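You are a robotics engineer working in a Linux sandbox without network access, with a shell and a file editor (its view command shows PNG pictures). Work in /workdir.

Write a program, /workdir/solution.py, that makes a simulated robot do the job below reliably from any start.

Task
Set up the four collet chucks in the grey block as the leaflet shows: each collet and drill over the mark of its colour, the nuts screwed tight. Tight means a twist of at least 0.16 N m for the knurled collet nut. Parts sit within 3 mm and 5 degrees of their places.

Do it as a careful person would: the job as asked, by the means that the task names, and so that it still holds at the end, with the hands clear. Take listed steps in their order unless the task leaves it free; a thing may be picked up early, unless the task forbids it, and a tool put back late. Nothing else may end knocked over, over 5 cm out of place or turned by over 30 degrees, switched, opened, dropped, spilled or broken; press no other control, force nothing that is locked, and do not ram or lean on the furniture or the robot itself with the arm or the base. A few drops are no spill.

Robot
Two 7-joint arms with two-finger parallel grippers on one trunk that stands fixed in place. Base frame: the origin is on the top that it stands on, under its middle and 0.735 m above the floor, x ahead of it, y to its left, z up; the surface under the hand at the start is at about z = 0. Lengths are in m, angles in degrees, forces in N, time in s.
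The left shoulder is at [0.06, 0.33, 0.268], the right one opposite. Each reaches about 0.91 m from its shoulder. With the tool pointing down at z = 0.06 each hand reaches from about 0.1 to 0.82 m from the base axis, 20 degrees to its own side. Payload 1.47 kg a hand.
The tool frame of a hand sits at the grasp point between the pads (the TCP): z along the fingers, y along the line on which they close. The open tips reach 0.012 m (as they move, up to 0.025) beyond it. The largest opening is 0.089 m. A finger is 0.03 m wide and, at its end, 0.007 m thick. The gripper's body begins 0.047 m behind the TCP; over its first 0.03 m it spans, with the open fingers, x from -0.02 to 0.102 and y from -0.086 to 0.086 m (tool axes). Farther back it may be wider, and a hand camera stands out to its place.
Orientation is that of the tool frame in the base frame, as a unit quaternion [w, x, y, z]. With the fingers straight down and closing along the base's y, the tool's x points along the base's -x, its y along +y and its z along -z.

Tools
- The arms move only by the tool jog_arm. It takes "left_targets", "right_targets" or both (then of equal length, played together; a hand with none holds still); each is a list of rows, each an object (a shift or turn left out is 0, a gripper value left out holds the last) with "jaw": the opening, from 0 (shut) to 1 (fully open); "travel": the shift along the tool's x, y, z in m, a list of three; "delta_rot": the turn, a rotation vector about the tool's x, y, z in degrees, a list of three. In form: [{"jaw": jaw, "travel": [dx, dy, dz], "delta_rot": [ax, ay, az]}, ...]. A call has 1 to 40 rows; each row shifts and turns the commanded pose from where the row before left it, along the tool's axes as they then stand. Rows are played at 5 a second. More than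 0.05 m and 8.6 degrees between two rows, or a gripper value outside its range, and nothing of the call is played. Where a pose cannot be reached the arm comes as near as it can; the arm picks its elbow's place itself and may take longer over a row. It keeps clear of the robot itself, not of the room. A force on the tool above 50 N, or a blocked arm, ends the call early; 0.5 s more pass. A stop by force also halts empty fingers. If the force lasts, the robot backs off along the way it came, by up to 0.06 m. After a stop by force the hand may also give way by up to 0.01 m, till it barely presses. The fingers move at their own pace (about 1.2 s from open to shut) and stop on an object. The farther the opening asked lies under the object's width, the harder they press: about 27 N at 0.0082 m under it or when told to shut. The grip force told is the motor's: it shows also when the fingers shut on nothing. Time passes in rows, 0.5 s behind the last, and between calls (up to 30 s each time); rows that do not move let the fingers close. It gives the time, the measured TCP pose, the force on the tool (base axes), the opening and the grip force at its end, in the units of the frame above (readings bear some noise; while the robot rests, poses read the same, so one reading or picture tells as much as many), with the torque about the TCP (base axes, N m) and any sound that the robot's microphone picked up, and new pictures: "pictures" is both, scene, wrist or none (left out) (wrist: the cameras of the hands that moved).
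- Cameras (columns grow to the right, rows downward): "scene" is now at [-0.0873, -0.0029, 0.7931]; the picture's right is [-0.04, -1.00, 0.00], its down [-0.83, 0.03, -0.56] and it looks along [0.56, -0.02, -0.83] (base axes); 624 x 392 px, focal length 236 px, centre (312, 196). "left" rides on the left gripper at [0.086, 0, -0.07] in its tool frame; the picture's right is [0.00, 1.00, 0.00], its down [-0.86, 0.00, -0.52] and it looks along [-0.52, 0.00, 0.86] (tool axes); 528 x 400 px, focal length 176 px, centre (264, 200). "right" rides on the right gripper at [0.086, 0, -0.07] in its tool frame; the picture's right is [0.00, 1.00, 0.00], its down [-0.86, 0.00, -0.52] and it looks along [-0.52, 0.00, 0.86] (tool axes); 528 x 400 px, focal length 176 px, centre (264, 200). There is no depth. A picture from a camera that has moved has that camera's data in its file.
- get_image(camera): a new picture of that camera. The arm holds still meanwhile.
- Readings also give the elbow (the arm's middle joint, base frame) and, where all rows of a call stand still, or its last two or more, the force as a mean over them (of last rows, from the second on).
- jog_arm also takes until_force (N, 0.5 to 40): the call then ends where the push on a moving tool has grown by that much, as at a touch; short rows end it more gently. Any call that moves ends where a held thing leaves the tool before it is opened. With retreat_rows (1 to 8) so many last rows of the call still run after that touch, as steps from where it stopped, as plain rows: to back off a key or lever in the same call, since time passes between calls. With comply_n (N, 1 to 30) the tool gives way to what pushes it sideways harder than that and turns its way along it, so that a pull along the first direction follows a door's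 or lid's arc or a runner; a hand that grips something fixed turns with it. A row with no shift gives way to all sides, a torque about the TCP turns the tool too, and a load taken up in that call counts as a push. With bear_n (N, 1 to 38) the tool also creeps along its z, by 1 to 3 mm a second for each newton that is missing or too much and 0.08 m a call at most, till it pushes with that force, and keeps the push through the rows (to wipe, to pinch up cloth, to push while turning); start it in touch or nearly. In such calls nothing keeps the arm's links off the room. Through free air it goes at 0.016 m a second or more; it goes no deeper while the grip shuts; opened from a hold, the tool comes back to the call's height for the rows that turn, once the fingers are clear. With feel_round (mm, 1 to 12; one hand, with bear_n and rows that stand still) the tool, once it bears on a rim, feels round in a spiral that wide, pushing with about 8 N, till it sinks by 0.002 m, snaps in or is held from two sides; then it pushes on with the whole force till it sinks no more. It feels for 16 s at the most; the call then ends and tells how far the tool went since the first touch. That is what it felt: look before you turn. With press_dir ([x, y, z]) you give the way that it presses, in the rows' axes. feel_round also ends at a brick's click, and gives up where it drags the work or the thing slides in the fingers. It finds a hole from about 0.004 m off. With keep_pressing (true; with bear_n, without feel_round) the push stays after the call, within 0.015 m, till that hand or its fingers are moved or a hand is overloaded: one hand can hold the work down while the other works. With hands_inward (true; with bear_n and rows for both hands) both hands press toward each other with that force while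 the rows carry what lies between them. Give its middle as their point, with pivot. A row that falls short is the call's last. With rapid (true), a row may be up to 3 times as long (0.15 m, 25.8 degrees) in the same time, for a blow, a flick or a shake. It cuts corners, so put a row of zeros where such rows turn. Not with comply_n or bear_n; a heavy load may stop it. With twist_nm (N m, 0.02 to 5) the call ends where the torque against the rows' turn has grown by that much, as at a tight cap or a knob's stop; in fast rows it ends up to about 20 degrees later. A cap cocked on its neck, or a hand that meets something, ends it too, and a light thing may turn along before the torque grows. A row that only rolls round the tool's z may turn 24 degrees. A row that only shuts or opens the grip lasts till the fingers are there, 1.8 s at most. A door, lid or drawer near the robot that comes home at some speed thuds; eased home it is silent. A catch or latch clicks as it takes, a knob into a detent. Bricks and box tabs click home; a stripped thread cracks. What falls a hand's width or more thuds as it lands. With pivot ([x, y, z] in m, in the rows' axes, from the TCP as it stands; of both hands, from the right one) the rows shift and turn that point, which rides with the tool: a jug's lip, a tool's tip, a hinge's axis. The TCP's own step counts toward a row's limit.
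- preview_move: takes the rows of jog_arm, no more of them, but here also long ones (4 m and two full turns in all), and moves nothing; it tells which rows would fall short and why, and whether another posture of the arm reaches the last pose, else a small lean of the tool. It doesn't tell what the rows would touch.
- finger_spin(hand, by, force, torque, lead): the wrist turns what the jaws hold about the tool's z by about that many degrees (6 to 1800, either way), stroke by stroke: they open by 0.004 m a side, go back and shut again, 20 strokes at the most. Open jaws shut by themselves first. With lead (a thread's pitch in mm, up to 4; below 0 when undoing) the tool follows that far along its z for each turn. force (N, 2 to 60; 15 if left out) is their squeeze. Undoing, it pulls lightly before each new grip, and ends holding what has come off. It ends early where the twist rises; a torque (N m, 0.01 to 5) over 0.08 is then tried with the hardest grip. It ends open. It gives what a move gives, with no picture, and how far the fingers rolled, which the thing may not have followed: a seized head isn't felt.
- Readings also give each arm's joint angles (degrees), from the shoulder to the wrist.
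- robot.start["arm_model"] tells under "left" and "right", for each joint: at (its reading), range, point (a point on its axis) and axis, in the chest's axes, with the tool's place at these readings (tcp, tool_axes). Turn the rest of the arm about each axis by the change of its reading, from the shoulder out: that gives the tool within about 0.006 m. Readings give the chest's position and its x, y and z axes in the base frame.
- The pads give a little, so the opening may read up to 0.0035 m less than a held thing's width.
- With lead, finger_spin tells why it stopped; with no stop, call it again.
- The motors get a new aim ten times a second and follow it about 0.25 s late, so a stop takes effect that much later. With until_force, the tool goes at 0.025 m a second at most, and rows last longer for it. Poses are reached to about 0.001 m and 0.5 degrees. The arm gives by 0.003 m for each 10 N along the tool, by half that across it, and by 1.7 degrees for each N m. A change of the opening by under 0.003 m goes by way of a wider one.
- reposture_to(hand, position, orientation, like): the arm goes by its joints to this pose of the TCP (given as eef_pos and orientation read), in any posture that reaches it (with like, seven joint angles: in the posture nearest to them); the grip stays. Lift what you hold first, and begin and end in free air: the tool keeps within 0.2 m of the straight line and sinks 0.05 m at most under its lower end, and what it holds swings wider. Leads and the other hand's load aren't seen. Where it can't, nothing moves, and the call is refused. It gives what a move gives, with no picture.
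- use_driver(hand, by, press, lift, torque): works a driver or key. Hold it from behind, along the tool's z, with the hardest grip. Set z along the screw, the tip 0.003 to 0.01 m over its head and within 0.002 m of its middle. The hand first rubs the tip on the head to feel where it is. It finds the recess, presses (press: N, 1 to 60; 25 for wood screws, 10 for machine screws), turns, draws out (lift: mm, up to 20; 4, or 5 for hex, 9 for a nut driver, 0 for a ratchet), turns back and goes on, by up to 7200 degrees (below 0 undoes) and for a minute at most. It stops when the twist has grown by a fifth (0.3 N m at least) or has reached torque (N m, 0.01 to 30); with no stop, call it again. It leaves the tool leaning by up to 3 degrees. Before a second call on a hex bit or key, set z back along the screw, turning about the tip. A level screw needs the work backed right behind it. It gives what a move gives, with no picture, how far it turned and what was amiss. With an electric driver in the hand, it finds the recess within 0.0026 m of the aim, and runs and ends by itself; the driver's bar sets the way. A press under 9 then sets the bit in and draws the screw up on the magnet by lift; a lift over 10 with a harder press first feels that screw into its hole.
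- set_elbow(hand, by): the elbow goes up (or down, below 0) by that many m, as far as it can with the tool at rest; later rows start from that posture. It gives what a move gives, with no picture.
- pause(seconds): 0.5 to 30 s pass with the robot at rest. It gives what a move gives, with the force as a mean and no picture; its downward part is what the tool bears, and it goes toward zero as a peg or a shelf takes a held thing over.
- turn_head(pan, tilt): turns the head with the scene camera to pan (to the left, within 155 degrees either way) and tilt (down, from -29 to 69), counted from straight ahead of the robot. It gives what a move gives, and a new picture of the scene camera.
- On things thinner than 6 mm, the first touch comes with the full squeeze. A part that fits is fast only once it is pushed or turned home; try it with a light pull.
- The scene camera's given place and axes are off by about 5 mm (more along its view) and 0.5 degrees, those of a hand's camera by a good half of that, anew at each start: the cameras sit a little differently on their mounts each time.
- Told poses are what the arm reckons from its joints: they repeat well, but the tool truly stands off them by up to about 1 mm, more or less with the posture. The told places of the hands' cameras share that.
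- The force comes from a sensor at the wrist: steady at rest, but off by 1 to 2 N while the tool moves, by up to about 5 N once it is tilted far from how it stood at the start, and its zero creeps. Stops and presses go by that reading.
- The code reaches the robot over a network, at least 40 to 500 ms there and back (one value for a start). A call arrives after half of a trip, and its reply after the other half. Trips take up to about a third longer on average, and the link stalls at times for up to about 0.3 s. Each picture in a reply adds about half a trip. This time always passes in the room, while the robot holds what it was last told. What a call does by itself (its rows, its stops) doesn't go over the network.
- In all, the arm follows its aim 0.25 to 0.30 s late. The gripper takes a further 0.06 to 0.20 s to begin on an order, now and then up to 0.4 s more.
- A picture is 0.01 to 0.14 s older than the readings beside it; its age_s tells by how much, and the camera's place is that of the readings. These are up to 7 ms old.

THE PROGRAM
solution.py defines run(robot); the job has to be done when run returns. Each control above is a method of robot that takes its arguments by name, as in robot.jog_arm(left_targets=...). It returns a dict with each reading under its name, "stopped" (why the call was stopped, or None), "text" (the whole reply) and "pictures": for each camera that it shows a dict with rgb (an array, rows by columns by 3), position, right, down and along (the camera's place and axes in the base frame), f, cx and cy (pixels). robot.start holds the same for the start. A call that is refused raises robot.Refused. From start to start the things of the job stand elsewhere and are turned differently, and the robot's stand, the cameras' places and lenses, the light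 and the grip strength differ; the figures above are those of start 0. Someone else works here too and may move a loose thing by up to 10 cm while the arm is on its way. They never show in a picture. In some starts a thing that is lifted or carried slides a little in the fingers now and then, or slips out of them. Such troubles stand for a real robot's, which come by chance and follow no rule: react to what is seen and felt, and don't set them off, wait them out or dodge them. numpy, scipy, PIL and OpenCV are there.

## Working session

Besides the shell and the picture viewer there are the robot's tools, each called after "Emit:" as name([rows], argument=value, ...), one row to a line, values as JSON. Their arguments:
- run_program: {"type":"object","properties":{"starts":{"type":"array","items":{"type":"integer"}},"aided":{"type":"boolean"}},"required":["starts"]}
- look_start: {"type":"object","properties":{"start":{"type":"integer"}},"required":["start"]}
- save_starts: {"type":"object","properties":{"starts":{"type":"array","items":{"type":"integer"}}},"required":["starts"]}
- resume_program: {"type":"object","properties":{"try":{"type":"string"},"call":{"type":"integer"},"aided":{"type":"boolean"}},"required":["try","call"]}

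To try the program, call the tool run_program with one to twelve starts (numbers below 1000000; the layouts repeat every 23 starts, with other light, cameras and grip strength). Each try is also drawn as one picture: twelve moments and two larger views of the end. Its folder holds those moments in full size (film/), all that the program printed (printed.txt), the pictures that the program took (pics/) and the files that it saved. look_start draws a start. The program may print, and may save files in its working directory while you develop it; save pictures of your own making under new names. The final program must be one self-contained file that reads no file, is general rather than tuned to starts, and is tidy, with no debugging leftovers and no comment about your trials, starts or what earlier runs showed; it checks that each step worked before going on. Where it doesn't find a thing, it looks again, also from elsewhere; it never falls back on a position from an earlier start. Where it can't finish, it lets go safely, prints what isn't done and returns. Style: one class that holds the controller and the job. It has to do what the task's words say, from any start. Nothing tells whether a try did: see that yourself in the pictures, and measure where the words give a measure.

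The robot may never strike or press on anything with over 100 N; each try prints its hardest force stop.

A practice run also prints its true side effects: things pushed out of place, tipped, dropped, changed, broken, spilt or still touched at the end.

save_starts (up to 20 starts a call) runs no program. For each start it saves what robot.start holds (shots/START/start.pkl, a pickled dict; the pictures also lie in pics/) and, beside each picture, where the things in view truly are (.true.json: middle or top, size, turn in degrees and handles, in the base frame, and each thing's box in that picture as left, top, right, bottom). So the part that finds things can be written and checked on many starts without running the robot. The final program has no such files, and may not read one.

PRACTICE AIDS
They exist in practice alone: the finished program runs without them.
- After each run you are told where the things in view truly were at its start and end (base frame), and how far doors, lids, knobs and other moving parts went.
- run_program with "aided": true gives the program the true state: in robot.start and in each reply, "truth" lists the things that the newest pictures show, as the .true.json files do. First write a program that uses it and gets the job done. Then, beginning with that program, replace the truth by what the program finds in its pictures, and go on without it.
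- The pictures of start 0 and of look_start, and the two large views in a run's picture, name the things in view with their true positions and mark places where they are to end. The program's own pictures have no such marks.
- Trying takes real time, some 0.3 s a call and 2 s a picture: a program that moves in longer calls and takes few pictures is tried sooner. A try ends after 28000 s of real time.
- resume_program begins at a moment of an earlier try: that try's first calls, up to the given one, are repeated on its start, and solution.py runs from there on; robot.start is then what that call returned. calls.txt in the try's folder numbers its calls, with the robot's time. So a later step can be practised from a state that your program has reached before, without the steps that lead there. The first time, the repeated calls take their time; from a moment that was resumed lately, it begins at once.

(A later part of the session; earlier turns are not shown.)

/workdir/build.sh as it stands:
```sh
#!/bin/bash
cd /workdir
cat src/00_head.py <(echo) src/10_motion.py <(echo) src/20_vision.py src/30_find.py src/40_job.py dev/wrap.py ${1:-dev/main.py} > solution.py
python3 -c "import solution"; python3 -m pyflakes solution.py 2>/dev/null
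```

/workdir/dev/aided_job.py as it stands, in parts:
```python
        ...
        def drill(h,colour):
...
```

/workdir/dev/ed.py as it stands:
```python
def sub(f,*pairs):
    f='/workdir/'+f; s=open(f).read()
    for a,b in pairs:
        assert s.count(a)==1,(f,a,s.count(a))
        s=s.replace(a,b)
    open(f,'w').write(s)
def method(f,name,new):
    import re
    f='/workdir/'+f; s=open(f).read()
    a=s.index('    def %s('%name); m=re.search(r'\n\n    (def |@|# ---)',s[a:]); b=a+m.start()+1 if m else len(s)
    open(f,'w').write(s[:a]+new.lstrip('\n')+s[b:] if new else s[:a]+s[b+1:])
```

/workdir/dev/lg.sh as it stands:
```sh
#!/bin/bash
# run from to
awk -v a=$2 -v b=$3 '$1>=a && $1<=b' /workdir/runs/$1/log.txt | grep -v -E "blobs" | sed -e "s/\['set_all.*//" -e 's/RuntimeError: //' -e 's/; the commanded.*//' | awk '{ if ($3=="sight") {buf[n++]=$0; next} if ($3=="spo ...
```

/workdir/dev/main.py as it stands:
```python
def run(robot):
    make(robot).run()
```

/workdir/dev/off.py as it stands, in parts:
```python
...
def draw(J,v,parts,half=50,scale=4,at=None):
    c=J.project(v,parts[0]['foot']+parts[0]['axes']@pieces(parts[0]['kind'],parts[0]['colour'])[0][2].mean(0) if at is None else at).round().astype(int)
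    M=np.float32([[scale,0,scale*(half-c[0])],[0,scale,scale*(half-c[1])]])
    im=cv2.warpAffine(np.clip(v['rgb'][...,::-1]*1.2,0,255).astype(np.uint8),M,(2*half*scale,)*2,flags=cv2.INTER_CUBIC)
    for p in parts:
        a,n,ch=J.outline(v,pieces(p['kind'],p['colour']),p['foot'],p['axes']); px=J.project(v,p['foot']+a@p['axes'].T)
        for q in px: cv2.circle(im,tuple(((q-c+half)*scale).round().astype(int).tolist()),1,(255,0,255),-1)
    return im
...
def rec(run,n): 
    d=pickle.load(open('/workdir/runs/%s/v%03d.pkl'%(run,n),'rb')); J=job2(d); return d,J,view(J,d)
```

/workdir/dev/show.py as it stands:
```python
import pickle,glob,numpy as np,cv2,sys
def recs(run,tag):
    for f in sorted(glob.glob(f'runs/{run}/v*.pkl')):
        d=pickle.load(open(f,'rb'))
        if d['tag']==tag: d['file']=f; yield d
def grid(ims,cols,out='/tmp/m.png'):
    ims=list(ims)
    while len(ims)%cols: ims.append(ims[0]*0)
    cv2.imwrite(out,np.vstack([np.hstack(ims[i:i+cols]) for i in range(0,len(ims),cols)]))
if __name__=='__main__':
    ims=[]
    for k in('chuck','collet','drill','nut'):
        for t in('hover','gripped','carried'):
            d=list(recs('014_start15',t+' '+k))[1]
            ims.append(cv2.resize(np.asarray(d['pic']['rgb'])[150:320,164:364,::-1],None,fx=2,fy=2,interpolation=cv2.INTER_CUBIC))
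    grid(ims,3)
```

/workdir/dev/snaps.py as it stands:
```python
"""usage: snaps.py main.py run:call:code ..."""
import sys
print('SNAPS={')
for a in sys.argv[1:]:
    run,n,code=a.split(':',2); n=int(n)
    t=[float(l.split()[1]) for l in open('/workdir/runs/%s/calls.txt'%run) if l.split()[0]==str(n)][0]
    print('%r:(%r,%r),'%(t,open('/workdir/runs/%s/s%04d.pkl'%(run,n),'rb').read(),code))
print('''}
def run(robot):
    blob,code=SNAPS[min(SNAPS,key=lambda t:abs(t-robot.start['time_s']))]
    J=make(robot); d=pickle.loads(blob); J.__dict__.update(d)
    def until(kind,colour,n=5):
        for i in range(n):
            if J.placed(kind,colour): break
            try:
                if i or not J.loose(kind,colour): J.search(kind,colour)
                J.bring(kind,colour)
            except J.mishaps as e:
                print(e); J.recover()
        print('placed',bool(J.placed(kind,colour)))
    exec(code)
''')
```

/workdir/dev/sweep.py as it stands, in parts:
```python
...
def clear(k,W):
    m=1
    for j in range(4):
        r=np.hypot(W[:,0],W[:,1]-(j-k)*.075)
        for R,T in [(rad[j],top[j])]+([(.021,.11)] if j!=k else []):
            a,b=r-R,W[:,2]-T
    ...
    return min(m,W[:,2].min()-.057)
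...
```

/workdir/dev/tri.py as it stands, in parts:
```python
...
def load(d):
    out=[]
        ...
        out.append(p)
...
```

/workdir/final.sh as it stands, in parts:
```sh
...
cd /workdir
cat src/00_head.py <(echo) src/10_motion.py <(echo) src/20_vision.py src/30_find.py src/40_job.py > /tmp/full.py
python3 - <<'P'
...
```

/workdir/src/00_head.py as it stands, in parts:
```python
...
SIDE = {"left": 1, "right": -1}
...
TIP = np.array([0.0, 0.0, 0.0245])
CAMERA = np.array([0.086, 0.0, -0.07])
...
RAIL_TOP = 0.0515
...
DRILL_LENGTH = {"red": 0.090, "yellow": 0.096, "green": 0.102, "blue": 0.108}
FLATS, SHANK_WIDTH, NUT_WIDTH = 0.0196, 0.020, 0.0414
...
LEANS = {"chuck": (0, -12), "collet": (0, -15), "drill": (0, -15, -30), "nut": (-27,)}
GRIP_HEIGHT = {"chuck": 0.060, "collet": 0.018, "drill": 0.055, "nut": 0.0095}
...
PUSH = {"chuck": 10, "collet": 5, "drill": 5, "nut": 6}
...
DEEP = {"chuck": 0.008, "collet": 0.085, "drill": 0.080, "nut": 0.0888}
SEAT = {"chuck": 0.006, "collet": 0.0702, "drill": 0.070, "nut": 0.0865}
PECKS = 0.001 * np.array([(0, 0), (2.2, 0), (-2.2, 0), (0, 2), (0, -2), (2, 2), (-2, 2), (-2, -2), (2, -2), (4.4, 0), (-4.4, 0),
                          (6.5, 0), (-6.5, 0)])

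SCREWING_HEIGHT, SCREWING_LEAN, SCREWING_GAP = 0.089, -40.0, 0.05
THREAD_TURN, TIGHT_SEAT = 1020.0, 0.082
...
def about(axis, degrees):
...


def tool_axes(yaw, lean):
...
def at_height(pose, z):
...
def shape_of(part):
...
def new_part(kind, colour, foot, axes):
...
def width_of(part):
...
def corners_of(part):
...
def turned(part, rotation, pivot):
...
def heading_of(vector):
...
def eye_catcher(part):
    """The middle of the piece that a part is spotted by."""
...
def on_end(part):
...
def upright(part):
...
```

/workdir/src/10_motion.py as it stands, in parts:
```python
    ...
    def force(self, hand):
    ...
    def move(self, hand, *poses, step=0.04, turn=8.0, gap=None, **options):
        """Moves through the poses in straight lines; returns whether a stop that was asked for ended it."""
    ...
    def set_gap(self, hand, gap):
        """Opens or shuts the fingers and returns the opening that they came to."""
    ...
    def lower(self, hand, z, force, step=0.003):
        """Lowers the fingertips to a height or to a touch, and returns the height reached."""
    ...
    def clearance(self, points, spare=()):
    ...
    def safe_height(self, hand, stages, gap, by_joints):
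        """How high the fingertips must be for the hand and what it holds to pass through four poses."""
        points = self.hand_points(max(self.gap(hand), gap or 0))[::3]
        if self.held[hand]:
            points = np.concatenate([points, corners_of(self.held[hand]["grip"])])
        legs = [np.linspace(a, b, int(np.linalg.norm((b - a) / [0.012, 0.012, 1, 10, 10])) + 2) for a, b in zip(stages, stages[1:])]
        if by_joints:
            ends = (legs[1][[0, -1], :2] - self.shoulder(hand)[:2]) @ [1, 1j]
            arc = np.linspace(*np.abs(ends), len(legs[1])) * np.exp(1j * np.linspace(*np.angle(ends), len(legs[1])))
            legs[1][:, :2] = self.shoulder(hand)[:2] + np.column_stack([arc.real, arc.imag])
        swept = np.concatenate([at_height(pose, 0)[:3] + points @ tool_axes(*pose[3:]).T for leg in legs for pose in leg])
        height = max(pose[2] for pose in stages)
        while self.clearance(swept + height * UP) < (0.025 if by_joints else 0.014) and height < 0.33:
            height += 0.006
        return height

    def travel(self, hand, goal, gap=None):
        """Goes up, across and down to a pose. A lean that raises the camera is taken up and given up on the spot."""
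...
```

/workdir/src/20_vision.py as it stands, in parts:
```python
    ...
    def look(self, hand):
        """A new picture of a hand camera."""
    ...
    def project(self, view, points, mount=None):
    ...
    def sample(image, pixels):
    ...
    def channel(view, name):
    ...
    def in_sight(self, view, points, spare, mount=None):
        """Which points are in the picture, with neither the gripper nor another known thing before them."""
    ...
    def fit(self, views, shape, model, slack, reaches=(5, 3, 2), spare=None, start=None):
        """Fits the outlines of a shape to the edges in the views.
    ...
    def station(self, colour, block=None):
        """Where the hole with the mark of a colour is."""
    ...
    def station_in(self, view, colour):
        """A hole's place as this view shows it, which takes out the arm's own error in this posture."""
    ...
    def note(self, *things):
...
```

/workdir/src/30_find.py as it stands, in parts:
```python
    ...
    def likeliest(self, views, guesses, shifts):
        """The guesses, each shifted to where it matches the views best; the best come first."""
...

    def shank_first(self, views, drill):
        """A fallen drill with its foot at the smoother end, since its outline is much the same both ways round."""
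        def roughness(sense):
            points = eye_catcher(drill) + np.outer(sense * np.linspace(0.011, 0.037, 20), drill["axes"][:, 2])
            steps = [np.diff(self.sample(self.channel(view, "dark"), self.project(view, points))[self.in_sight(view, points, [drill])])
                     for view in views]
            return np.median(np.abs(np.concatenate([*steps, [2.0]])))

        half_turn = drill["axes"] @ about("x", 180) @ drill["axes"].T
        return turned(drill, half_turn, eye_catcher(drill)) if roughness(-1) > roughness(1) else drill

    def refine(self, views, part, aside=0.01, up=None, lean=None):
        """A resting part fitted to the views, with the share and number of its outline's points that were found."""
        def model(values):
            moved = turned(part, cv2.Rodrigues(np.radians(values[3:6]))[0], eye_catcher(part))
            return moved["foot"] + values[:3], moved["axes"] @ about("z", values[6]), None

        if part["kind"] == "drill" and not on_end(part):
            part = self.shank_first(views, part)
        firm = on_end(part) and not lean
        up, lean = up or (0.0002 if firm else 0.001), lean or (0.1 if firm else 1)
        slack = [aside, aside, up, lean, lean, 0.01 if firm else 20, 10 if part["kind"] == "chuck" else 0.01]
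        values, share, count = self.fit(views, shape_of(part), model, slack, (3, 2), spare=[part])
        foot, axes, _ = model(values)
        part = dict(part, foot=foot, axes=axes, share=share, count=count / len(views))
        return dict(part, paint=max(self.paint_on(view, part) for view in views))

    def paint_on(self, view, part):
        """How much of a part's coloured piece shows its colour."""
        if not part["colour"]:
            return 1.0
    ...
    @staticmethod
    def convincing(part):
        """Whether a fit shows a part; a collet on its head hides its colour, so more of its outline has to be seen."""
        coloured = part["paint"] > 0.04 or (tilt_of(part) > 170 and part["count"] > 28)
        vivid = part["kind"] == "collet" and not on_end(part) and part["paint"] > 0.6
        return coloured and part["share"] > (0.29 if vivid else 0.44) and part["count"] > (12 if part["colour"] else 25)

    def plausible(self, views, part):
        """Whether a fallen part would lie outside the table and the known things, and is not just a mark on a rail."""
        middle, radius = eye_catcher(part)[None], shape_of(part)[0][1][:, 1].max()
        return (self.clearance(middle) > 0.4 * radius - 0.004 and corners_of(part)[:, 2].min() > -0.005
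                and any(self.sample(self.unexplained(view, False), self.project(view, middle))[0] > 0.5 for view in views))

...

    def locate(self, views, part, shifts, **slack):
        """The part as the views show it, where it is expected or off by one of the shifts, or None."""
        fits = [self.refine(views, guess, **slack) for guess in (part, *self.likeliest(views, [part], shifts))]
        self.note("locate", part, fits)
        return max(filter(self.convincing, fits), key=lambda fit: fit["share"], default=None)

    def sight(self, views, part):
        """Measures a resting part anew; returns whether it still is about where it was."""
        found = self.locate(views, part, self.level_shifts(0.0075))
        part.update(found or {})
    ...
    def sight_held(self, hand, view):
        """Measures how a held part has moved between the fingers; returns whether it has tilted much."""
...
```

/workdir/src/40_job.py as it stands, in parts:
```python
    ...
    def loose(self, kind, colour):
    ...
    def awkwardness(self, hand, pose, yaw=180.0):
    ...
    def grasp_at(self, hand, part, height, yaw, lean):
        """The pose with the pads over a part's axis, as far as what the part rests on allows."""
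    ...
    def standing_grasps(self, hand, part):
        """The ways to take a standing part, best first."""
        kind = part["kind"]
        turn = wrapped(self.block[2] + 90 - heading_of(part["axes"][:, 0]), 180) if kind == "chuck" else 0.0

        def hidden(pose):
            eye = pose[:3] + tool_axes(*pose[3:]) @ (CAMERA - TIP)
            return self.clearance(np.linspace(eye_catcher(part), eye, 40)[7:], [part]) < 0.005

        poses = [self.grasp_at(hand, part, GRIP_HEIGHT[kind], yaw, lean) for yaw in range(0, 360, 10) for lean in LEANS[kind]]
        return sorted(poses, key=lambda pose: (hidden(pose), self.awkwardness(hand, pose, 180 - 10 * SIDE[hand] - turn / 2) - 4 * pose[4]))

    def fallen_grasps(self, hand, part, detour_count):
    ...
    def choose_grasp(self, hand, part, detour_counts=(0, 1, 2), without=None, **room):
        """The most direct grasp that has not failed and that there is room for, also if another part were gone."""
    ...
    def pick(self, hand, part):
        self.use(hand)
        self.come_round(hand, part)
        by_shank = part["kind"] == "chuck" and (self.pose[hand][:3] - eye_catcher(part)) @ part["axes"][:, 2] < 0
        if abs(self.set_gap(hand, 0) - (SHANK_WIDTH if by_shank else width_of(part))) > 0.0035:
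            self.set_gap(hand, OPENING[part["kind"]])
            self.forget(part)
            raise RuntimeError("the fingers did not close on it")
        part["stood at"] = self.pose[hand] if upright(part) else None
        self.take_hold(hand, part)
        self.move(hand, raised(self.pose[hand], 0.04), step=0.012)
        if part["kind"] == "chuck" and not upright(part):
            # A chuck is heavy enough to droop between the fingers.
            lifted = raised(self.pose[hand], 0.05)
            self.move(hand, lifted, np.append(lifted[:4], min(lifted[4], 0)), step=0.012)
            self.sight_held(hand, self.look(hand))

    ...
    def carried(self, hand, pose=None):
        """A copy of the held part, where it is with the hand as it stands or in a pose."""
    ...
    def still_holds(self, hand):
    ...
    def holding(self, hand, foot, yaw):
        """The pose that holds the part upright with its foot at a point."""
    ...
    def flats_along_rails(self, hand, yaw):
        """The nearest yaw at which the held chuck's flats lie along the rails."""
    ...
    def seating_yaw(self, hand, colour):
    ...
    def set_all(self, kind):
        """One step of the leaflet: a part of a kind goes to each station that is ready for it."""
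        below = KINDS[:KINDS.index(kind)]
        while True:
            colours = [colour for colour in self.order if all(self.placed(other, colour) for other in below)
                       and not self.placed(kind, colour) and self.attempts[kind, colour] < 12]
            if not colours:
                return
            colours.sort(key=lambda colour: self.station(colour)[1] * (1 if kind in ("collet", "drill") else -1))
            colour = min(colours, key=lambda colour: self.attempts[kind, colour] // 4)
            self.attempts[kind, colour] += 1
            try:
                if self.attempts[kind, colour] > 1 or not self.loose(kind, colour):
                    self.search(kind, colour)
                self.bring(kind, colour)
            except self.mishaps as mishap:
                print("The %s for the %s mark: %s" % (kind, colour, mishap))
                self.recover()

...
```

View /workdir/runs/030_start1018/film.png

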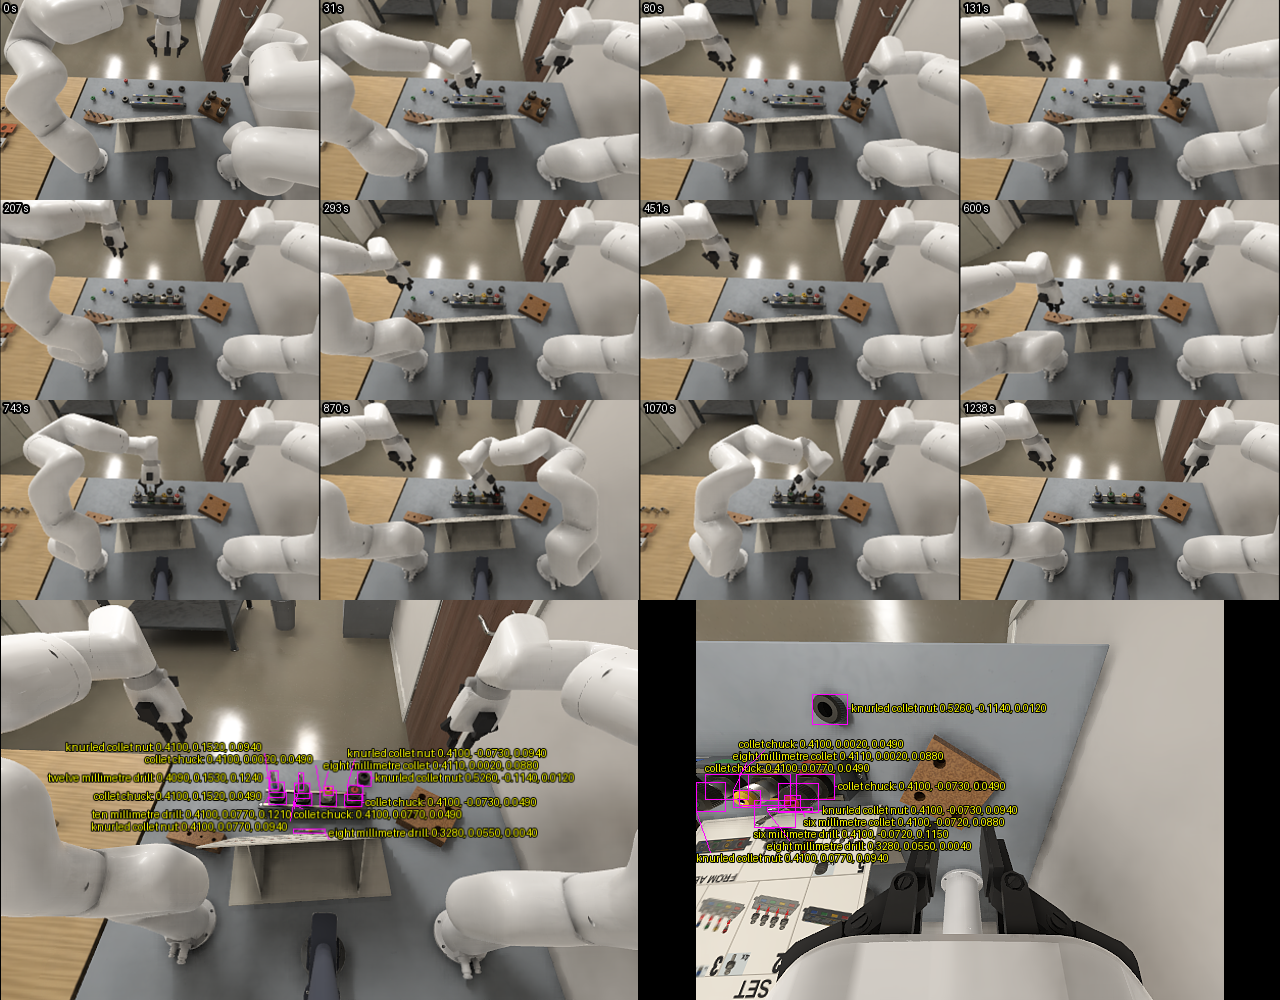

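```bash
cd /workdir; cat > /tmp/a.py <<'E'
exec(open('dev/off.py').read())
seen=set()
for run in sorted(glob.glob('runs/0[23]*'))[::-1]:
    fs=sorted(glob.glob(run+'/s????.pkl'))
    lay=int(run.split('start')[1])%23
    if not fs or lay in seen: continue
    seen.add(lay)
    s=pickle.load(open(fs[0],'rb'))
    if s.get('leaflet') is None: continue
    print(lay,run,s['block']*[1000,1000,1],s['leaflet'][0]*1000,round(heading_of(s['leaflet'][1][:,0]),1))
E
python3 /tmp/a.py; python3 - <<'E'
import json,glob
f=sorted(glob.glob('/workdir/shots/*/pics/*scene.true.json'))[:1]
for t in json.load(open(f[0])) if isinstance(json.load(open(f[0])),list) else json.load(open(f[0])).values(): print(str(t)[:300])
E
```

```text
8 runs/032_start1020 [409.9   40.41   0.01] [154. -38. 265.] -2.4
6 runs/032_start1018 [409.85  39.05   0.15] [172.  42. 265.] 5.6
4 runs/032_start1016 [410.05  39.92   0.03] [178.  18. 265.] -2.4
3 runs/032_start1015 [411.3   38.8   -0.15] [184.  46. 265.] -8.8
11 runs/029_start11 [409.8   39.94  -0.1 ] [142.  22. 265.] -4.8
1 runs/025_start1 [410.16  40.24   0.06] [178. -54. 265.] 0.0
7 runs/024_start7 [410.2  -59.54   0.15] [142.  46. 265.] 4.8
5 runs/024_start5 [409.63  40.28   0.07] [163. -50. 265.] 4.0
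2 runs/024_start2 [409.82  39.29  -0.11] [136. -30. 265.] 0.0
14 runs/024_start14 [409.92  40.48   0.07] [214. -14. 265.] 1.6
10 runs/024_start10 [409.57  39.31   0.15] [145. -30. 265.] -2.4
9 runs/023_start9 [410.18 -59.92   0.05] [151.  24. 265.] 4.8
22 runs/023_start22 [409.93  39.72  -0.11] [196. -18. 265.] -0.8
20 runs/023_start20 [410.79  39.82  -0.16] [154. -60. 265.] -1.6
19 runs/023_start19 [409.65  39.73  -0.22] [160.  12. 265.] -7.2
18 runs/023_start18 [410.62  39.83  -0.02] [124. -24. 265.] 2.4
17 runs/023_start17 [410.16  40.63   0.09] [121. -18. 265.] 3.2
16 runs/023_start16 [409.67  39.76  -0.12] [145. -42. 265.] 9.6
15 runs/023_start15 [409.01 -60.65  -0.09] [244. -12. 265.] 0.8
21 runs/020_start136 [409.14 -59.97   0.08] [130.  24. 265.] 0.8
13 runs/020_start128 [409.55  39.78   0.07] [136. -54. 265.] 1.6
12 runs/020_start127 [410.05  40.08   0.05] [139. -24. 265.] -3.2
0.0
[{'name': 'collet chuck', 'centre': [0.496, -0.284, 0.048], 'size': [0.05, 0.04, 0.086], 'yaw': -176.0, 'tilt': 0, 'foot_top_z': [0.005, 0.091], 'box': [371, 164, 383, 179]}, {'name': 'six millimetre collet', 'centre': [0.476, 0.22, 0.018], 'size': [0.026, 0.026, 0.035], 'yaw': 105.0, 'tilt': 0, 'fo
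```

```bash
cd /workdir; grep -H -E "left the tool|slipped out|askew|does not sit" runs/0[23]*/printed.txt | sed -e 's/; the commanded.*//' -e 's/runs\///' -e 's/\/printed.txt//' | grep -v -E "^02[1-9]" | cut -c1-140; for r in runs/031* runs/032*; do echo $r; grep -E -A14 "TROUBLE.*(left the tool|slipped)" $r/log.txt | grep -E "stock" | cut -c1-200; done
```

```text
020_start118:The drill for the red mark: it does not sit in its seat
020_start121:The chuck for the blue mark: stopped in row 8 (right hand): the held thing left the tool
020_start121:The collet for the yellow mark: stopped in row 7 (left hand): the held thing left the tool
020_start136:The collet for the yellow mark: stopped in row 1 (left hand): the held thing left the tool
020_start136:The drill for the red mark: it does not sit in its seat
030_start1012:The chuck for the yellow mark: stopped in row 1 (right hand): the held thing left the tool
030_start1012:The collet for the blue mark: stopped in row 1 (left hand): the held thing left the tool
030_start1013:The drill for the yellow mark: stopped in row 19 (left hand): the held thing left the tool
030_start1013:The drill for the yellow mark: stopped in row 11 (left hand): the held thing left the tool
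030_start1015:The nut for the green mark: stopped in row 10 (left hand): the held thing left the tool
030_start1015:The nut for the yellow mark: stopped in row 10 (left hand): the held thing left the tool
030_start1016:The collet for the blue mark: stopped in row 7 (left hand): the held thing left the tool
030_start1017:The nut for the yellow mark: stopped in row 2 (right hand): the held thing left the tool
030_start1018:The drill for the yellow mark: it does not sit in its seat
030_start1021:The chuck for the red mark: stopped in row 12 (right hand): the held thing left the tool
032_start1016:The collet for the yellow mark: stopped in row 8 (left hand): the held thing left the tool
032_start1016:The collet for the yellow mark: stopped in row 1 (left hand): the held thing left the tool
032_start1016:The drill for the blue mark: it does not sit in its seat
032_start1018:The collet for the yellow mark: stopped in row 8 (left hand): the held thing left the tool
032_start1020:The chuck for the red mark: it does not sit in its seat
032_start1020:The collet for the yellow mark: stopped in row 1 (left hand): the held thing left the tool
runs/031_start1015
runs/031_start1016
runs/031_start1018
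runs/031_start1020
runs/031_start1021
runs/032_start1015
runs/032_start1016
 200  288.2 stock 5.73 {} [('collet', 'yellow', [424.0, 359.0, 9.0], [-0.88, 0.45, 0.15])]
runs/032_start1018
 172  260.9 stock 4.43 {} [('collet', 'yellow', [478.0, 385.0, 9.0], [-0.91, -0.38, 0.15])]
runs/032_start1020
 273  497.7 stock 3.97 {} [('collet', 'yellow', [405.0, 372.0, 9.0], [-0.86, 0.48, 0.15])]
```

```bash
cd /workdir; dev/lg.sh 032_start1015 300 420 200 | grep -v spot | head -70
```

```text
 300  513.0 held drill 1.01 -1.01 -0.0 0.68
 300  513.0 lowered drill red [2.2, 0.0] 0.0 105.52 [0.1, 0.7, 0.4]
 304  517.2 held drill 1.97 -0.05 -0.0 0.73
 304  517.2 lowered drill red [-2.2, 0.0] 0.0 107.0 [0.4, 0.5, 0.7]
 308  521.2 wider [-0.45, -0.11, 0.06, -0.0, -0.0, -0.05] 0.59
 308  521.2 held drill -0.76 -1.05 -0.0 0.61
 308  521.2 lowered drill red [0.0, 2.0] 0.0 107.1 [0.3, 0.8, 1.0]
 312  526.1 wider [-0.68, -0.02, 0.37, -0.0, -0.0, -0.12] 0.62
 312  526.1 held drill -0.73 0.94 -0.0 0.6
 312  526.1 lowered drill red [0.0, -2.0] 0.0 107.3 [0.4, 0.8, 0.8]
 316  531.7 held drill -0.96 -0.15 -0.0 0.7
 316  531.7 lowered drill red [2.0, 2.0] 0.0 107.4 [0.3, 0.8, 0.9]
 320  535.7 wider [-0.02, -0.07, -0.08, 0.0, -0.0, -0.12] 0.6
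 320  535.7 held drill -0.16 -0.03 0.0 0.61
 320  535.7 lowered drill red [-2.0, 2.0] 0.0 107.1 [0.3, 0.5, 0.8]
 324  541.0 wider [0.38, -0.07, 0.15, -0.0, -0.0, -0.22] 0.63
 324  541.0 held drill 0.39 -0.07 -0.0 0.63
 324  541.0 lowered drill red [-2.0, -2.0] 0.0 107.0 [0.3, 0.9, 0.8]
 328  545.9 held drill -1.09 -0.0 -0.0 0.71
 328  545.9 lowered drill red [2.0, -2.0] 0.0 107.0 [0.0, 0.5, 0.7]
 332  550.0 wider [-0.76, -0.15, 0.29, -0.0, -0.0, -0.07] 0.63
 332  550.0 held drill -0.91 -0.07 -0.0 0.65
 332  550.0 lowered drill red [4.4, 0.0] 0.0 106.4 [0.2, 0.5, 0.2]
 336  555.7 wider [0.71, -0.02, 0.01, 0.0, -0.0, -0.03] 0.6
 336  555.7 held drill 0.92 -1.05 0.0 0.6
 336  555.7 lowered drill red [-4.4, 0.0] 0.0 106.7 [0.3, 0.8, 0.8]
 340  561.9 wider [1.45, -0.0, 0.11, -0.0, -0.0, 0.04] 0.63
 340  561.9 held drill 1.27 1.96 -0.0 0.62
 340  561.9 lowered drill red [6.5, 0.0] 0.0 94.1 [-0.2, 0.8, 1.2]
 340  561.9 TROUBLE it did not go into its seat 
 340  561.9 put down [374.0, 365.0, 60.0, 140.0, 0.0]
 347  580.7 == recovered v085
 357  592.7 stock 4.78 {} [('drill', 'red', [489.0, 405.0, 4.0], [-0.0, -1.0, -0.0])]
 357  592.7 == bring drill red v089
 363  610.2 sight drill red [-1.1, -86.9, -0.1] 0.56 69.0 0.28 err [-3.1, 2.4, 1.4] tilt 90 yaw -1.0
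 367  621.3 sight drill red [6.7, 88.2, 0.1] 0.61 76.0 0.56 err [1.2, 0.7, 1.2] tilt 90 yaw -1.0
 371  632.0 sight drill red [-6.9, -87.8, -0.4] 0.63 78.0 0.43 err [-1.2, 2.7, 1.1] tilt 90 yaw -1.0
 375  642.9 sight drill red [1.2, 1.7, 0.0] 0.48 60.0 0.62 err [-0.9, 4.5, 1.1] tilt 90 yaw -1.0
 378  646.3 sight drill red [2.6, 85.8, -0.3] 0.43 60.0 0.54 err [-1.3, 0.3, 0.8] tilt 90 yaw -1.0
 378  646.3 TROUBLE it is no longer where it was seen 
 379  650.4 == recovered v094
 390  667.1 stock 2.98 {} [('drill', 'red', [492.0, 405.0, 4.0], [0.01, -1.0, 0.0])]
 390  667.1 == bring drill red v098
 396  683.8 sight drill red [-1.1, -0.4, -0.3] 0.71 89.0 0.46 err [-0.2, -1.2, 0.8] tilt 90 yaw -1.0
 399  687.4 sight drill red [0.2, 0.1, -0.6] 0.64 90.0 0.43 err [-0.0, -1.1, 0.3] tilt 90 yaw -1.0
 401  691.1 picked drill left [491.0, 359.0, 12.0, 270.0, 51.0] slant -38.68 6.0 [2.8, 24.2, 18.5, 123.6, -57.7, 72.7, 149.9]
 404  699.4 wider [-1.19, -0.03, 0.29, 0.0, 0.0, -0.15] 0.66
 404  699.4 held drill -1.18 -0.03 0.0 0.66
 406  707.4 lowered drill red [0.0, 0.0] 0.0 70.45 [-1.5, 1.2, 0.4]
 409  710.0 in_seat drill red [-0.2, 0.3, -0.7] 0.89 73.0 0.74 err [0.5, 0.1, -0.7] tilt 0 yaw -5.0
 409  710.0 == bring drill yellow v102
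 414  718.1 sight drill yellow [-0.5, 0.4, -0.0] 0.54 28.0 0.74 err [0.6, 0.6, -0.0] tilt 0 yaw 97.0
 417  722.8 sight drill yellow [0.1, -0.0, -0.0] 0.66 61.0 0.67 err [0.7, 0.6, -0.0] tilt 0 yaw 97.0
 419  726.4 picked drill left [364.0, 441.0, 60.0, 140.0, 0.0] slant 0.03 7.5 [-17.7, -19.7, -2.2, 155.3, -1.3, 44.2, -58.9]
```

```bash
cd /workdir; cat > /tmp/a.py <<'E'
exec(open('dev/off.py').read())
ims=[]
for n in (86,87,88,89,90,91,92,93,94,99,100):
    d,J,v=rec('032_start1015',n)
    p=new_part('drill','red',[0.4905,0.4055,0.003],about('x',90))
    def rough(sense):
        points = eye_catcher(p) + np.outer(sense * np.linspace(0.011, 0.037, 20), p["axes"][:, 2])
        s=J.sample(J.channel(v, "dark"), J.project(v, points))[J.in_sight(v, points, None)]
        return len(s),np.median(np.abs(np.diff(s))).round(1) if len(s)>1 else None
    print(n,d['tag'],d['call'],J.pose['left']*[1000,1000,1000,1,1],rough(-1),rough(1))
    ims.append(cv2.resize(draw(J,v,[],half=80,scale=2,at=eye_catcher(p)),(320,320)))
grid(ims,4)
E
python3 /tmp/a.py
```

```text
86 look_down 351 [350.  316.8 170.  180.    0. ] (20, np.float32(1.2)) (20, np.float32(2.7))
87 look_down 353 [460.  316.8 170.  180.    0. ] (20, np.float32(1.5)) (20, np.float32(3.5))
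88 look_down 355 [350.  419.8 170.  180.    0. ] (20, np.float32(1.8)) (20, np.float32(4.3))
89 look_down 357 [460.  419.8 170.  180.    0. ] (20, np.float32(0.7)) (20, np.float32(2.7))
90 come_round 363 [488.46 359.31  37.21 269.83  54.  ] (20, np.float32(1.8)) (20, np.float32(5.6))
91 come_round 367 [487.95 364.39  37.21  89.38  51.  ] (20, np.float32(1.5)) (20, np.float32(2.8))
92 come_round 371 [492.2  360.67  37.31 267.58  54.  ] (20, np.float32(1.2)) (20, np.float32(5.0))
93 come_round 375 [489.88 364.71  37.31  86.75  51.  ] (20, np.float32(1.5)) (20, np.float32(2.8))
94 come_round 378 [490.16 366.49  11.85  87.85  51.  ] (20, np.float32(0.6)) (20, np.float32(2.8))
99 come_round 396 [492.25 359.23  36.53 270.39  51.  ] (20, np.float32(1.6)) (20, np.float32(5.2))
100 come_round 399 [490.77 358.79  12.01 269.89  51.  ] (20, np.float32(1.2)) (20, np.float32(3.2))
```

View /tmp/m.png

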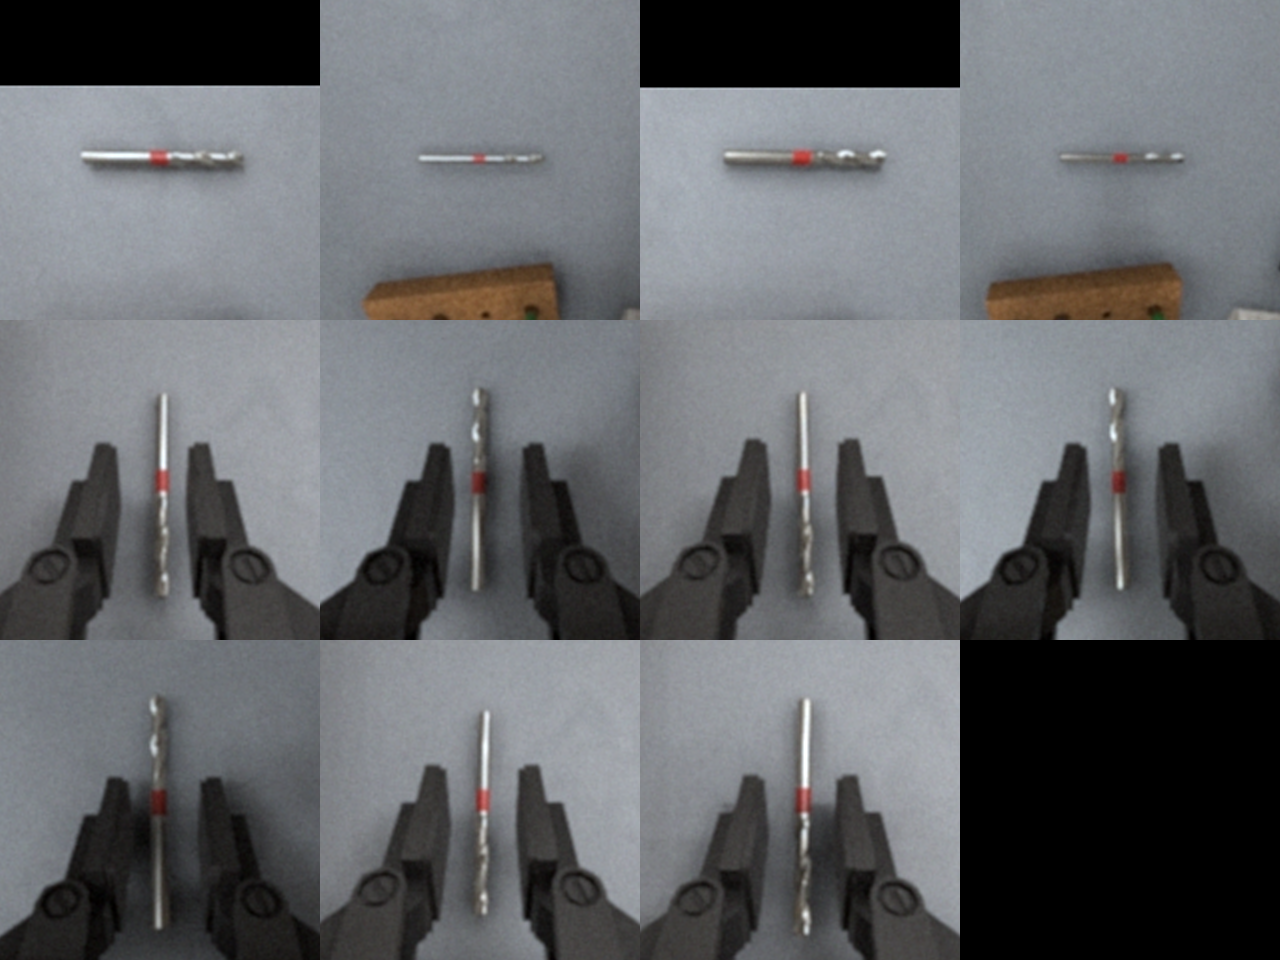

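```bash
cd /workdir; cp -r src src_v6; cat > /tmp/e.py <<'E'
exec(open('dev/ed.py').read())
F='src/30_find.py'
method(F,'shank_first','''
    def wrong_way_round(self, views, drill):
        """Whether a fallen drill's flutes are where its smooth shank should be; its outline hardly tells."""
        def roughness(sense):
            points = eye_catcher(drill) + np.outer(sense * np.linspace(0.011, 0.037, 20), drill["axes"][:, 2])
            shades = [self.sample(self.channel(view, "dark"), self.project(view, points)) for view in views]
            steps = [np.diff(shade[self.in_sight(view, points, [drill])]) for view, shade in zip(views, shades)]
            return np.median(np.abs(np.concatenate([*steps, [2.0]])))

        return roughness(-1) > 1.2 * roughness(1) + 0.2
''')
method(F,'refine','''
    def refine(self, views, part, aside=0.01, up=None, lean=None):
        """A resting part fitted to the views, with the share and number of its outline's points that were found."""
        def model(values):
            moved = turned(part, cv2.Rodrigues(np.radians(values[3:6]))[0], eye_catcher(part))
            return moved["foot"] + values[:3], moved["axes"] @ about("z", values[6]), None

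        kind, firm = part["kind"], on_end(part) and not lean
        up, lean = up or (0.0002 if firm else 0.001), lean or (0.1 if firm else 1)
        slack = [aside, aside, up, lean, lean, 0.01 if firm else 20, 10 if kind == "chuck" else 0.01]
        for may_reverse in (kind == "drill" and not on_end(part), False):
            values, share, count = self.fit(views, shape_of(part), model, slack, (3, 2), spare=[part])
            foot, axes, _ = model(values)
            part = dict(part, foot=foot, axes=axes, share=share, count=count / len(views))
            if not (may_reverse and self.wrong_way_round(views, part)):
                break
            part = turned(part, axes @ about("x", 180) @ axes.T, eye_catcher(part))
        return dict(part, paint=max(self.paint_on(view, part) for view in views))
''')
method(F,'convincing','''
    def convincing(part):
        """Whether a fit shows a part. A fallen collet may hide its colour behind its body, or show little else."""
        least = 0.44 if part["paint"] > 0.04 else 1.0
        if part["kind"] == "collet" and not upright(part):
            if part["paint"] > 0.6 and not on_end(part):
                least = 0.29
            elif part["count"] > 28:
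                least = min(least, 0.44 if on_end(part) else 0.58)
        return part["share"] > least and part["count"] > (12 if part["colour"] else 25)
''')
method(F,'locate','''
    def locate(self, views, part, shifts, **slack):
        """The part as the views show it, where it is expected or off by one of the shifts, or None."""
        turns = [0] if on_end(part) else range(-15, 16, 5)
        guesses = self.likeliest(views, [turned(part, about("z", turn), eye_catcher(part)) for turn in turns], shifts)
        fits = [self.refine(views, guess, **slack) for guess in (part, *guesses[:3])]
        self.note("locate", part, fits)
        return max(filter(self.convincing, fits), key=lambda fit: fit["share"], default=None)
''')
G='src/40_job.py'
sub(G,('''        def hidden(pose):
            eye = pose[:3] + tool_axes(*pose[3:]) @ (CAMERA - TIP)
            return self.clearance(np.linspace(eye_catcher(part), eye, 40)[7:], [part]) < 0.005

        poses = [self.grasp_at(hand, part, GRIP_HEIGHT[kind], yaw, lean) for yaw in range(0, 360, 10) for lean in LEANS[kind]]
        return sorted(poses, key=lambda pose: (hidden(pose), self.awkwardness(hand, pose, 180 - 10 * SIDE[hand] - turn / 2) - 4 * pose[4]))
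''','''        best_yaw = 180 - 10 * SIDE[hand] - turn / 2

        def in_view(pose):
            eye = pose[:3] + tool_axes(*pose[3:]) @ (CAMERA - TIP)
            return self.clearance(np.linspace(eye_catcher(part), eye, 40)[7:], [part]) > 0.004

        poses = [self.grasp_at(hand, part, GRIP_HEIGHT[kind], yaw, lean)
                 for yaw in range(0, 360, 10) for lean in LEANS[kind]]
        return sorted(filter(in_view, poses), key=lambda pose: self.awkwardness(hand, pose, best_yaw) - 4 * pose[4])
'''),(''' if kind == "chuck" else 0.0

        best_yaw''',''' if kind == "chuck" else 0.0
        best_yaw'''),
('''        by_shank = part["kind"] == "chuck" and (self.pose[hand][:3] - eye_catcher(part)) @ part["axes"][:, 2] < 0
        if abs(self.set_gap(hand, 0) - (SHANK_WIDTH if by_shank else width_of(part))) > 0.0035:
''','''        narrowest = width_of(part) if upright(part) else min(width_of(part), SHANK_WIDTH)
        if not narrowest - 0.0035 < self.set_gap(hand, 0) < width_of(part) + 0.0035:
'''),
('''        """One step of the leaflet: a part of a kind goes to each station that is ready for it."""
''','''        """One step of the leaflet: a part of a kind goes to each station that is ready for it."""
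        def hemmed_in(colour):
            parts = self.loose(kind, colour)
            return bool(parts) and all(self.choose_grasp(hand, part, least=0.006) is None
                                       for part in parts for hand in SIDE)

'''),
('''key=lambda colour: self.attempts[kind, colour] // 4)''','''key=lambda colour: (self.attempts[kind, colour] // 4, hemmed_in(colour)))'''))
method(G,'insert','''
    def line_up(self, hand, colour, entry):
        """Brings the held part over a station; returns the hand's yaw and the station's place as seen from there."""
        height = entry + HEADROOM[self.held[hand]["kind"]]
        for _ in range(3):
            yaw = self.seating_yaw(hand, colour)
            self.travel(hand, self.holding(hand, [*self.station(colour), height], yaw))
            view = self.look(hand)
            if not self.sight_held(hand, view):
                break
        return yaw, self.station_in(view, colour)

    def insert(self, hand, colour):
        """Lowers the held part into its seat, feeling round for it if need be; returns whether it was felt to bottom."""
        kind = self.held[hand]["kind"]
        entry = {"chuck": RAIL_TOP, "nut": SEAT["drill"] + DRILL_LENGTH[colour]}.get(kind, RIM[kind])
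        yaw, place = self.line_up(hand, colour, entry)
        yaw = self.flats_along_rails(hand, yaw) if kind == "chuck" else yaw
        offsets, turns, above = list(PECKS), list(WIGGLES), entry + 0.006
        while offsets and turns:
            aim = place + about("z", yaw)[:2, :2] @ offsets[0]
            over = self.holding(hand, [*aim, above], yaw + turns[0])
            if over[2] > self.pose[hand][2]:
                self.move(hand, at_height(self.pose[hand], over[2]), step=0.006)
            self.move(hand, at_height(over, self.pose[hand][2]), step=0.004, turn=2)
            self.lower(hand, over[2] - above + SEAT[kind] - 0.004, PUSH[kind])
            if not self.still_holds(hand):
                raise RuntimeError("it slipped out of the fingers")
            if self.carried(hand)["foot"][2] > DEEP[kind]:
                self.sight_held(hand, self.look(hand))
            height = self.carried(hand)["foot"][2]
            self.note("lowered", kind, colour, offsets[0] * 1000, turns[0], height * 1000, self.force(hand))
            if height < DEEP[kind]:
                return abs(height - SEAT[kind]) < 0.0015
            if kind == "chuck" and height < 0.016:
                turns, above = turns[1:], 0.016
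            else:
                offsets, above = offsets[1:], max(height, RIM[kind]) + 0.004
        raise RuntimeError("it did not go into its seat")
''')
sub('src/00_head.py',('''RIM = {''','''HEADROOM = {"chuck": 0.018, "collet": 0.018, "drill": 0.055, "nut": 0.018}
RIM = {'''),('''                          (6.5, 0), (-6.5, 0)])
''','''                          (6.5, 0), (-6.5, 0)])
WIGGLES = sorted(range(-10, 11, 2), key=abs)
'''))
sub('src/10_motion.py',('''            points = np.concatenate([points, corners_of(self.held[hand]["grip"])])
''','''            load = self.held[hand]["grip"]
            slid = corners_of(load) - (HEADROOM[load["kind"]] - 0.018) * load["axes"][:, 2]
            points = np.concatenate([points, corners_of(load), slid])
'''))
E
python3 /tmp/e.py; grep -n "bring drill" runs/032_*/log.txt runs/029*/log.txt runs/024_start{2,5,7,14}/log.txt runs/023_start{9,15,17,19,22}/log.txt| awk -F: '{ if(!s[$1]++) print}'; python3 - <<'E'
import pickle
print(pickle.load(open('/workdir/runs/023_start22/s0064.pkl','rb')).keys() if 0 else '')
import glob
for r in ('023_start22','024_start7','029_start11'):
    f=sorted(glob.glob('/workdir/runs/%s/s????.pkl'%r))[0]; d=pickle.load(open(f,'rb')); print(r,list(d),list(d['parts'][0]))
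E
```

```text
runs/032_start1015/log.txt:113: 275  475.9 == bring drill red v069
runs/032_start1016/log.txt:267: 422  635.6 == bring drill red v113
runs/032_start1018/log.txt:116: 275  431.9 == bring drill red v069
runs/032_start1020/log.txt:162: 352  651.9 == bring drill red v093
runs/024_start2/log.txt:352: 595 1052.2 == bring drill red v152
runs/024_start5/log.txt:216: 458  803.6 == bring drill red v109
runs/024_start7/log.txt:176: 397  670.0 == bring drill red v095
runs/024_start14/log.txt:169: 362  645.4 == bring drill red v087
runs/023_start9/log.txt:234: 500  875.7 == bring drill red v118
runs/023_start15/log.txt:258: 356  634.9 == bring drill red v097
runs/023_start17/log.txt:333: 649 1074.5 == bring drill yellow v150
runs/023_start19/log.txt:347: 490 1164.7 == bring drill yellow v130
runs/023_start22/log.txt:119: 269  408.8 == bring drill red v068

023_start22 ['aim', 'pose', 'mount', 'held', 'block', 'order', 'parts', 'boxes', 'leaflet', 'last_seen', 'attempts', 'tight', 'count'] ['kind', 'colour', 'foot', 'axes', 'identity', 'station', 'failed grasps', 'likeness', 'share', 'count', 'paint']
024_start7 ['aim', 'pose', 'mount', 'held', 'block', 'order', 'parts', 'fixtures', 'leaflet', 'last_seen', 'attempts', 'tight', 'count', 'task'] ['kind', 'colour', 'foot', 'axes', 'identity', 'station', 'failed grasps', 'likeness', 'share', 'count', 'paint']
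029_start11 ['aim', 'pose', 'mount', 'held', 'block', 'order', 'parts', 'fixtures', 'leaflet', 'last_seen', 'attempts', 'tight', 'count', 'task', 'rng', 'done', 'fuse'] ['kind', 'colour', 'foot', 'axes', 'identity', 'station', 'failed grasps', 'likeness', 'share', 'count', 'paint', 'stood at', 'grip']
```

```bash
cd /workdir; cat >> dev/wrap.py <<'E'
def slid(J,slides):
    pick=J.pick
    def p(hand,part):
        s=slides.pop(part['colour'],0)*0.001 if upright(part) else 0
        GRIP_HEIGHT['drill']=0.055+s
        try: pick(hand,part)
        finally: GRIP_HEIGHT['drill']=0.055
        g=part['grip']; g['foot']=g['foot']+s*g['axes'][:,2]; J.note('SLID',s*1000)
    J.pick=p; J.attempts.clear(); J.set_all('drill')
E
python3 dev/snaps.py "032_start1015:275:slid(J,dict(zip(COLOURS,(30,6,0,38))))" "032_start1016:422:slid(J,dict(zip(COLOURS,(0,35,25,7))))" "032_start1018:275:slid(J,dict(zip(COLOURS,(6,34,40,0))))" "032_start1020:352:slid(J,dict(zip(COLOURS,(20,0,12,28))))" "032_start1016:218:until('collet','yellow',5)" > /tmp/main.py; ./build.sh /tmp/main.py
```

```text
(no output)
```

Emit:
resume_program(try="032_start1015", call=275, aided=true)

```text
start 1015: the program crashed; ended at 476 s after 0 calls; force stops 0; side effects: none; picture: runs/033_start1015/film.png
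truly, at the start (base frame, m): collet chuck middle [0.507, -0.275, 0.048], turned 150.0 degrees; six millimetre collet middle [0.563, 0.285, 0.018], turned 82.0 degrees; six millimetre drill middle [0.373, 0.365, 0.05], turned 97.0 degrees; collet chuck middle [0.522, -0.192, 0.048], turned 100.0 degrees; eight millimetre collet middle [0.51, 0.325, 0.018], turned 86.0 degrees; eight millimetre drill middle [0.364, 0.44, 0.053], turned 97.0 degrees; collet chuck middle [0.428, -0.26, 0.048], turned 180.0 degrees; ten millimetre collet middle [0.468, 0.342, 0.018], turned 92.0 degrees; ten millimetre drill middle [0.378, 0.327, 0.056], turned 97.0 degrees; collet chuck middle [0.443, -0.178, 0.048], turned 45.0 degrees; twelve millimetre collet middle [0.44, 0.27, 0.018], turned 63.0 degrees; twelve millimetre drill middle [0.368, 0.403, 0.059], turned 97.0 degrees; knurled collet nut middle [0.549, -0.096, 0.012], turned -32.0 degrees; knurled collet nut middle [0.541, -0.005, 0.012], turned 8.0 degrees; knurled collet nut middle [0.471, 0.158, 0.012], turned 5.0 degrees; knurled collet nut middle [0.555, 0.106, 0.012], turned -39.0 degrees
truly, at the end (base frame, m): collet chuck middle [0.41, -0.073, 0.049], turned 91.0 degrees; six millimetre collet middle [0.41, -0.073, 0.088], turned 92.0 degrees; six millimetre drill middle [0.373, 0.365, 0.05], turned 97.0 degrees; collet chuck middle [0.41, 0.077, 0.049], turned 88.0 degrees; eight millimetre collet middle [0.41, 0.003, 0.088], turned 98.0 degrees; eight millimetre drill middle [0.364, 0.44, 0.053], turned 97.0 degrees; collet chuck middle [0.41, 0.002, 0.049], turned -90.0 degrees; ten millimetre collet middle [0.41, 0.077, 0.088], turned 107.0 degrees; ten millimetre drill middle [0.378, 0.327, 0.056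], turned 97.0 degrees; collet chuck middle [0.41, 0.152, 0.049], turned 90.0 degrees; twelve millimetre collet middle [0.41, 0.152, 0.088], turned 77.0 degrees; twelve millimetre drill middle [0.368, 0.403, 0.059], turned 97.0 degrees; knurled collet nut middle [0.549, -0.096, 0.012], turned -32.0 degrees; knurled collet nut middle [0.541, -0.005, 0.012], turned 8.0 degrees; knurled collet nut middle [0.471, 0.158, 0.012], turned 5.0 degrees; knurled collet nut middle [0.555, 0.106, 0.012], turned -39.0 degrees
Traceback (most recent call last):
  File "solution.py", line 1685, in run
    exec(code)
    ~~~~^^^^^^
  File "<string>", line 1, in <module>
  File "solution.py", line 1665, in slid
    J.pick=p; J.attempts.clear(); J.set_all('drill')
                                  ~~~~~~~~~^^^^^^^^^
  File "solution.py", line 1475, in set_all
    self.bring(kind, colour)
    ~~~~~~~~~~^^^^^^^^^^^^^^
  File "solution.py", line 1643, in bring
    self.mark('bring %s %s'%(kind,colour)); super().bring(kind,colour)
    ~~~~~~~~~^^^^^^^^^^^^^^^^^^^^^^^^^^^^^
  File "solution.py", line 1639, in mark
    self.note('==',name,'v%03d'%self.count); pickle.dump(self.snap(),open('s%04d.pkl'%self.robot.n,'wb'))
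                                             ~~~~~~~~~~~^^^^^^^^^^^^^^^^^^^^^^^^^^^^^^^^^^^^^^^^^^^^^^^^^
AttributeError: Can't get local object 'slid.<locals>.p'
```

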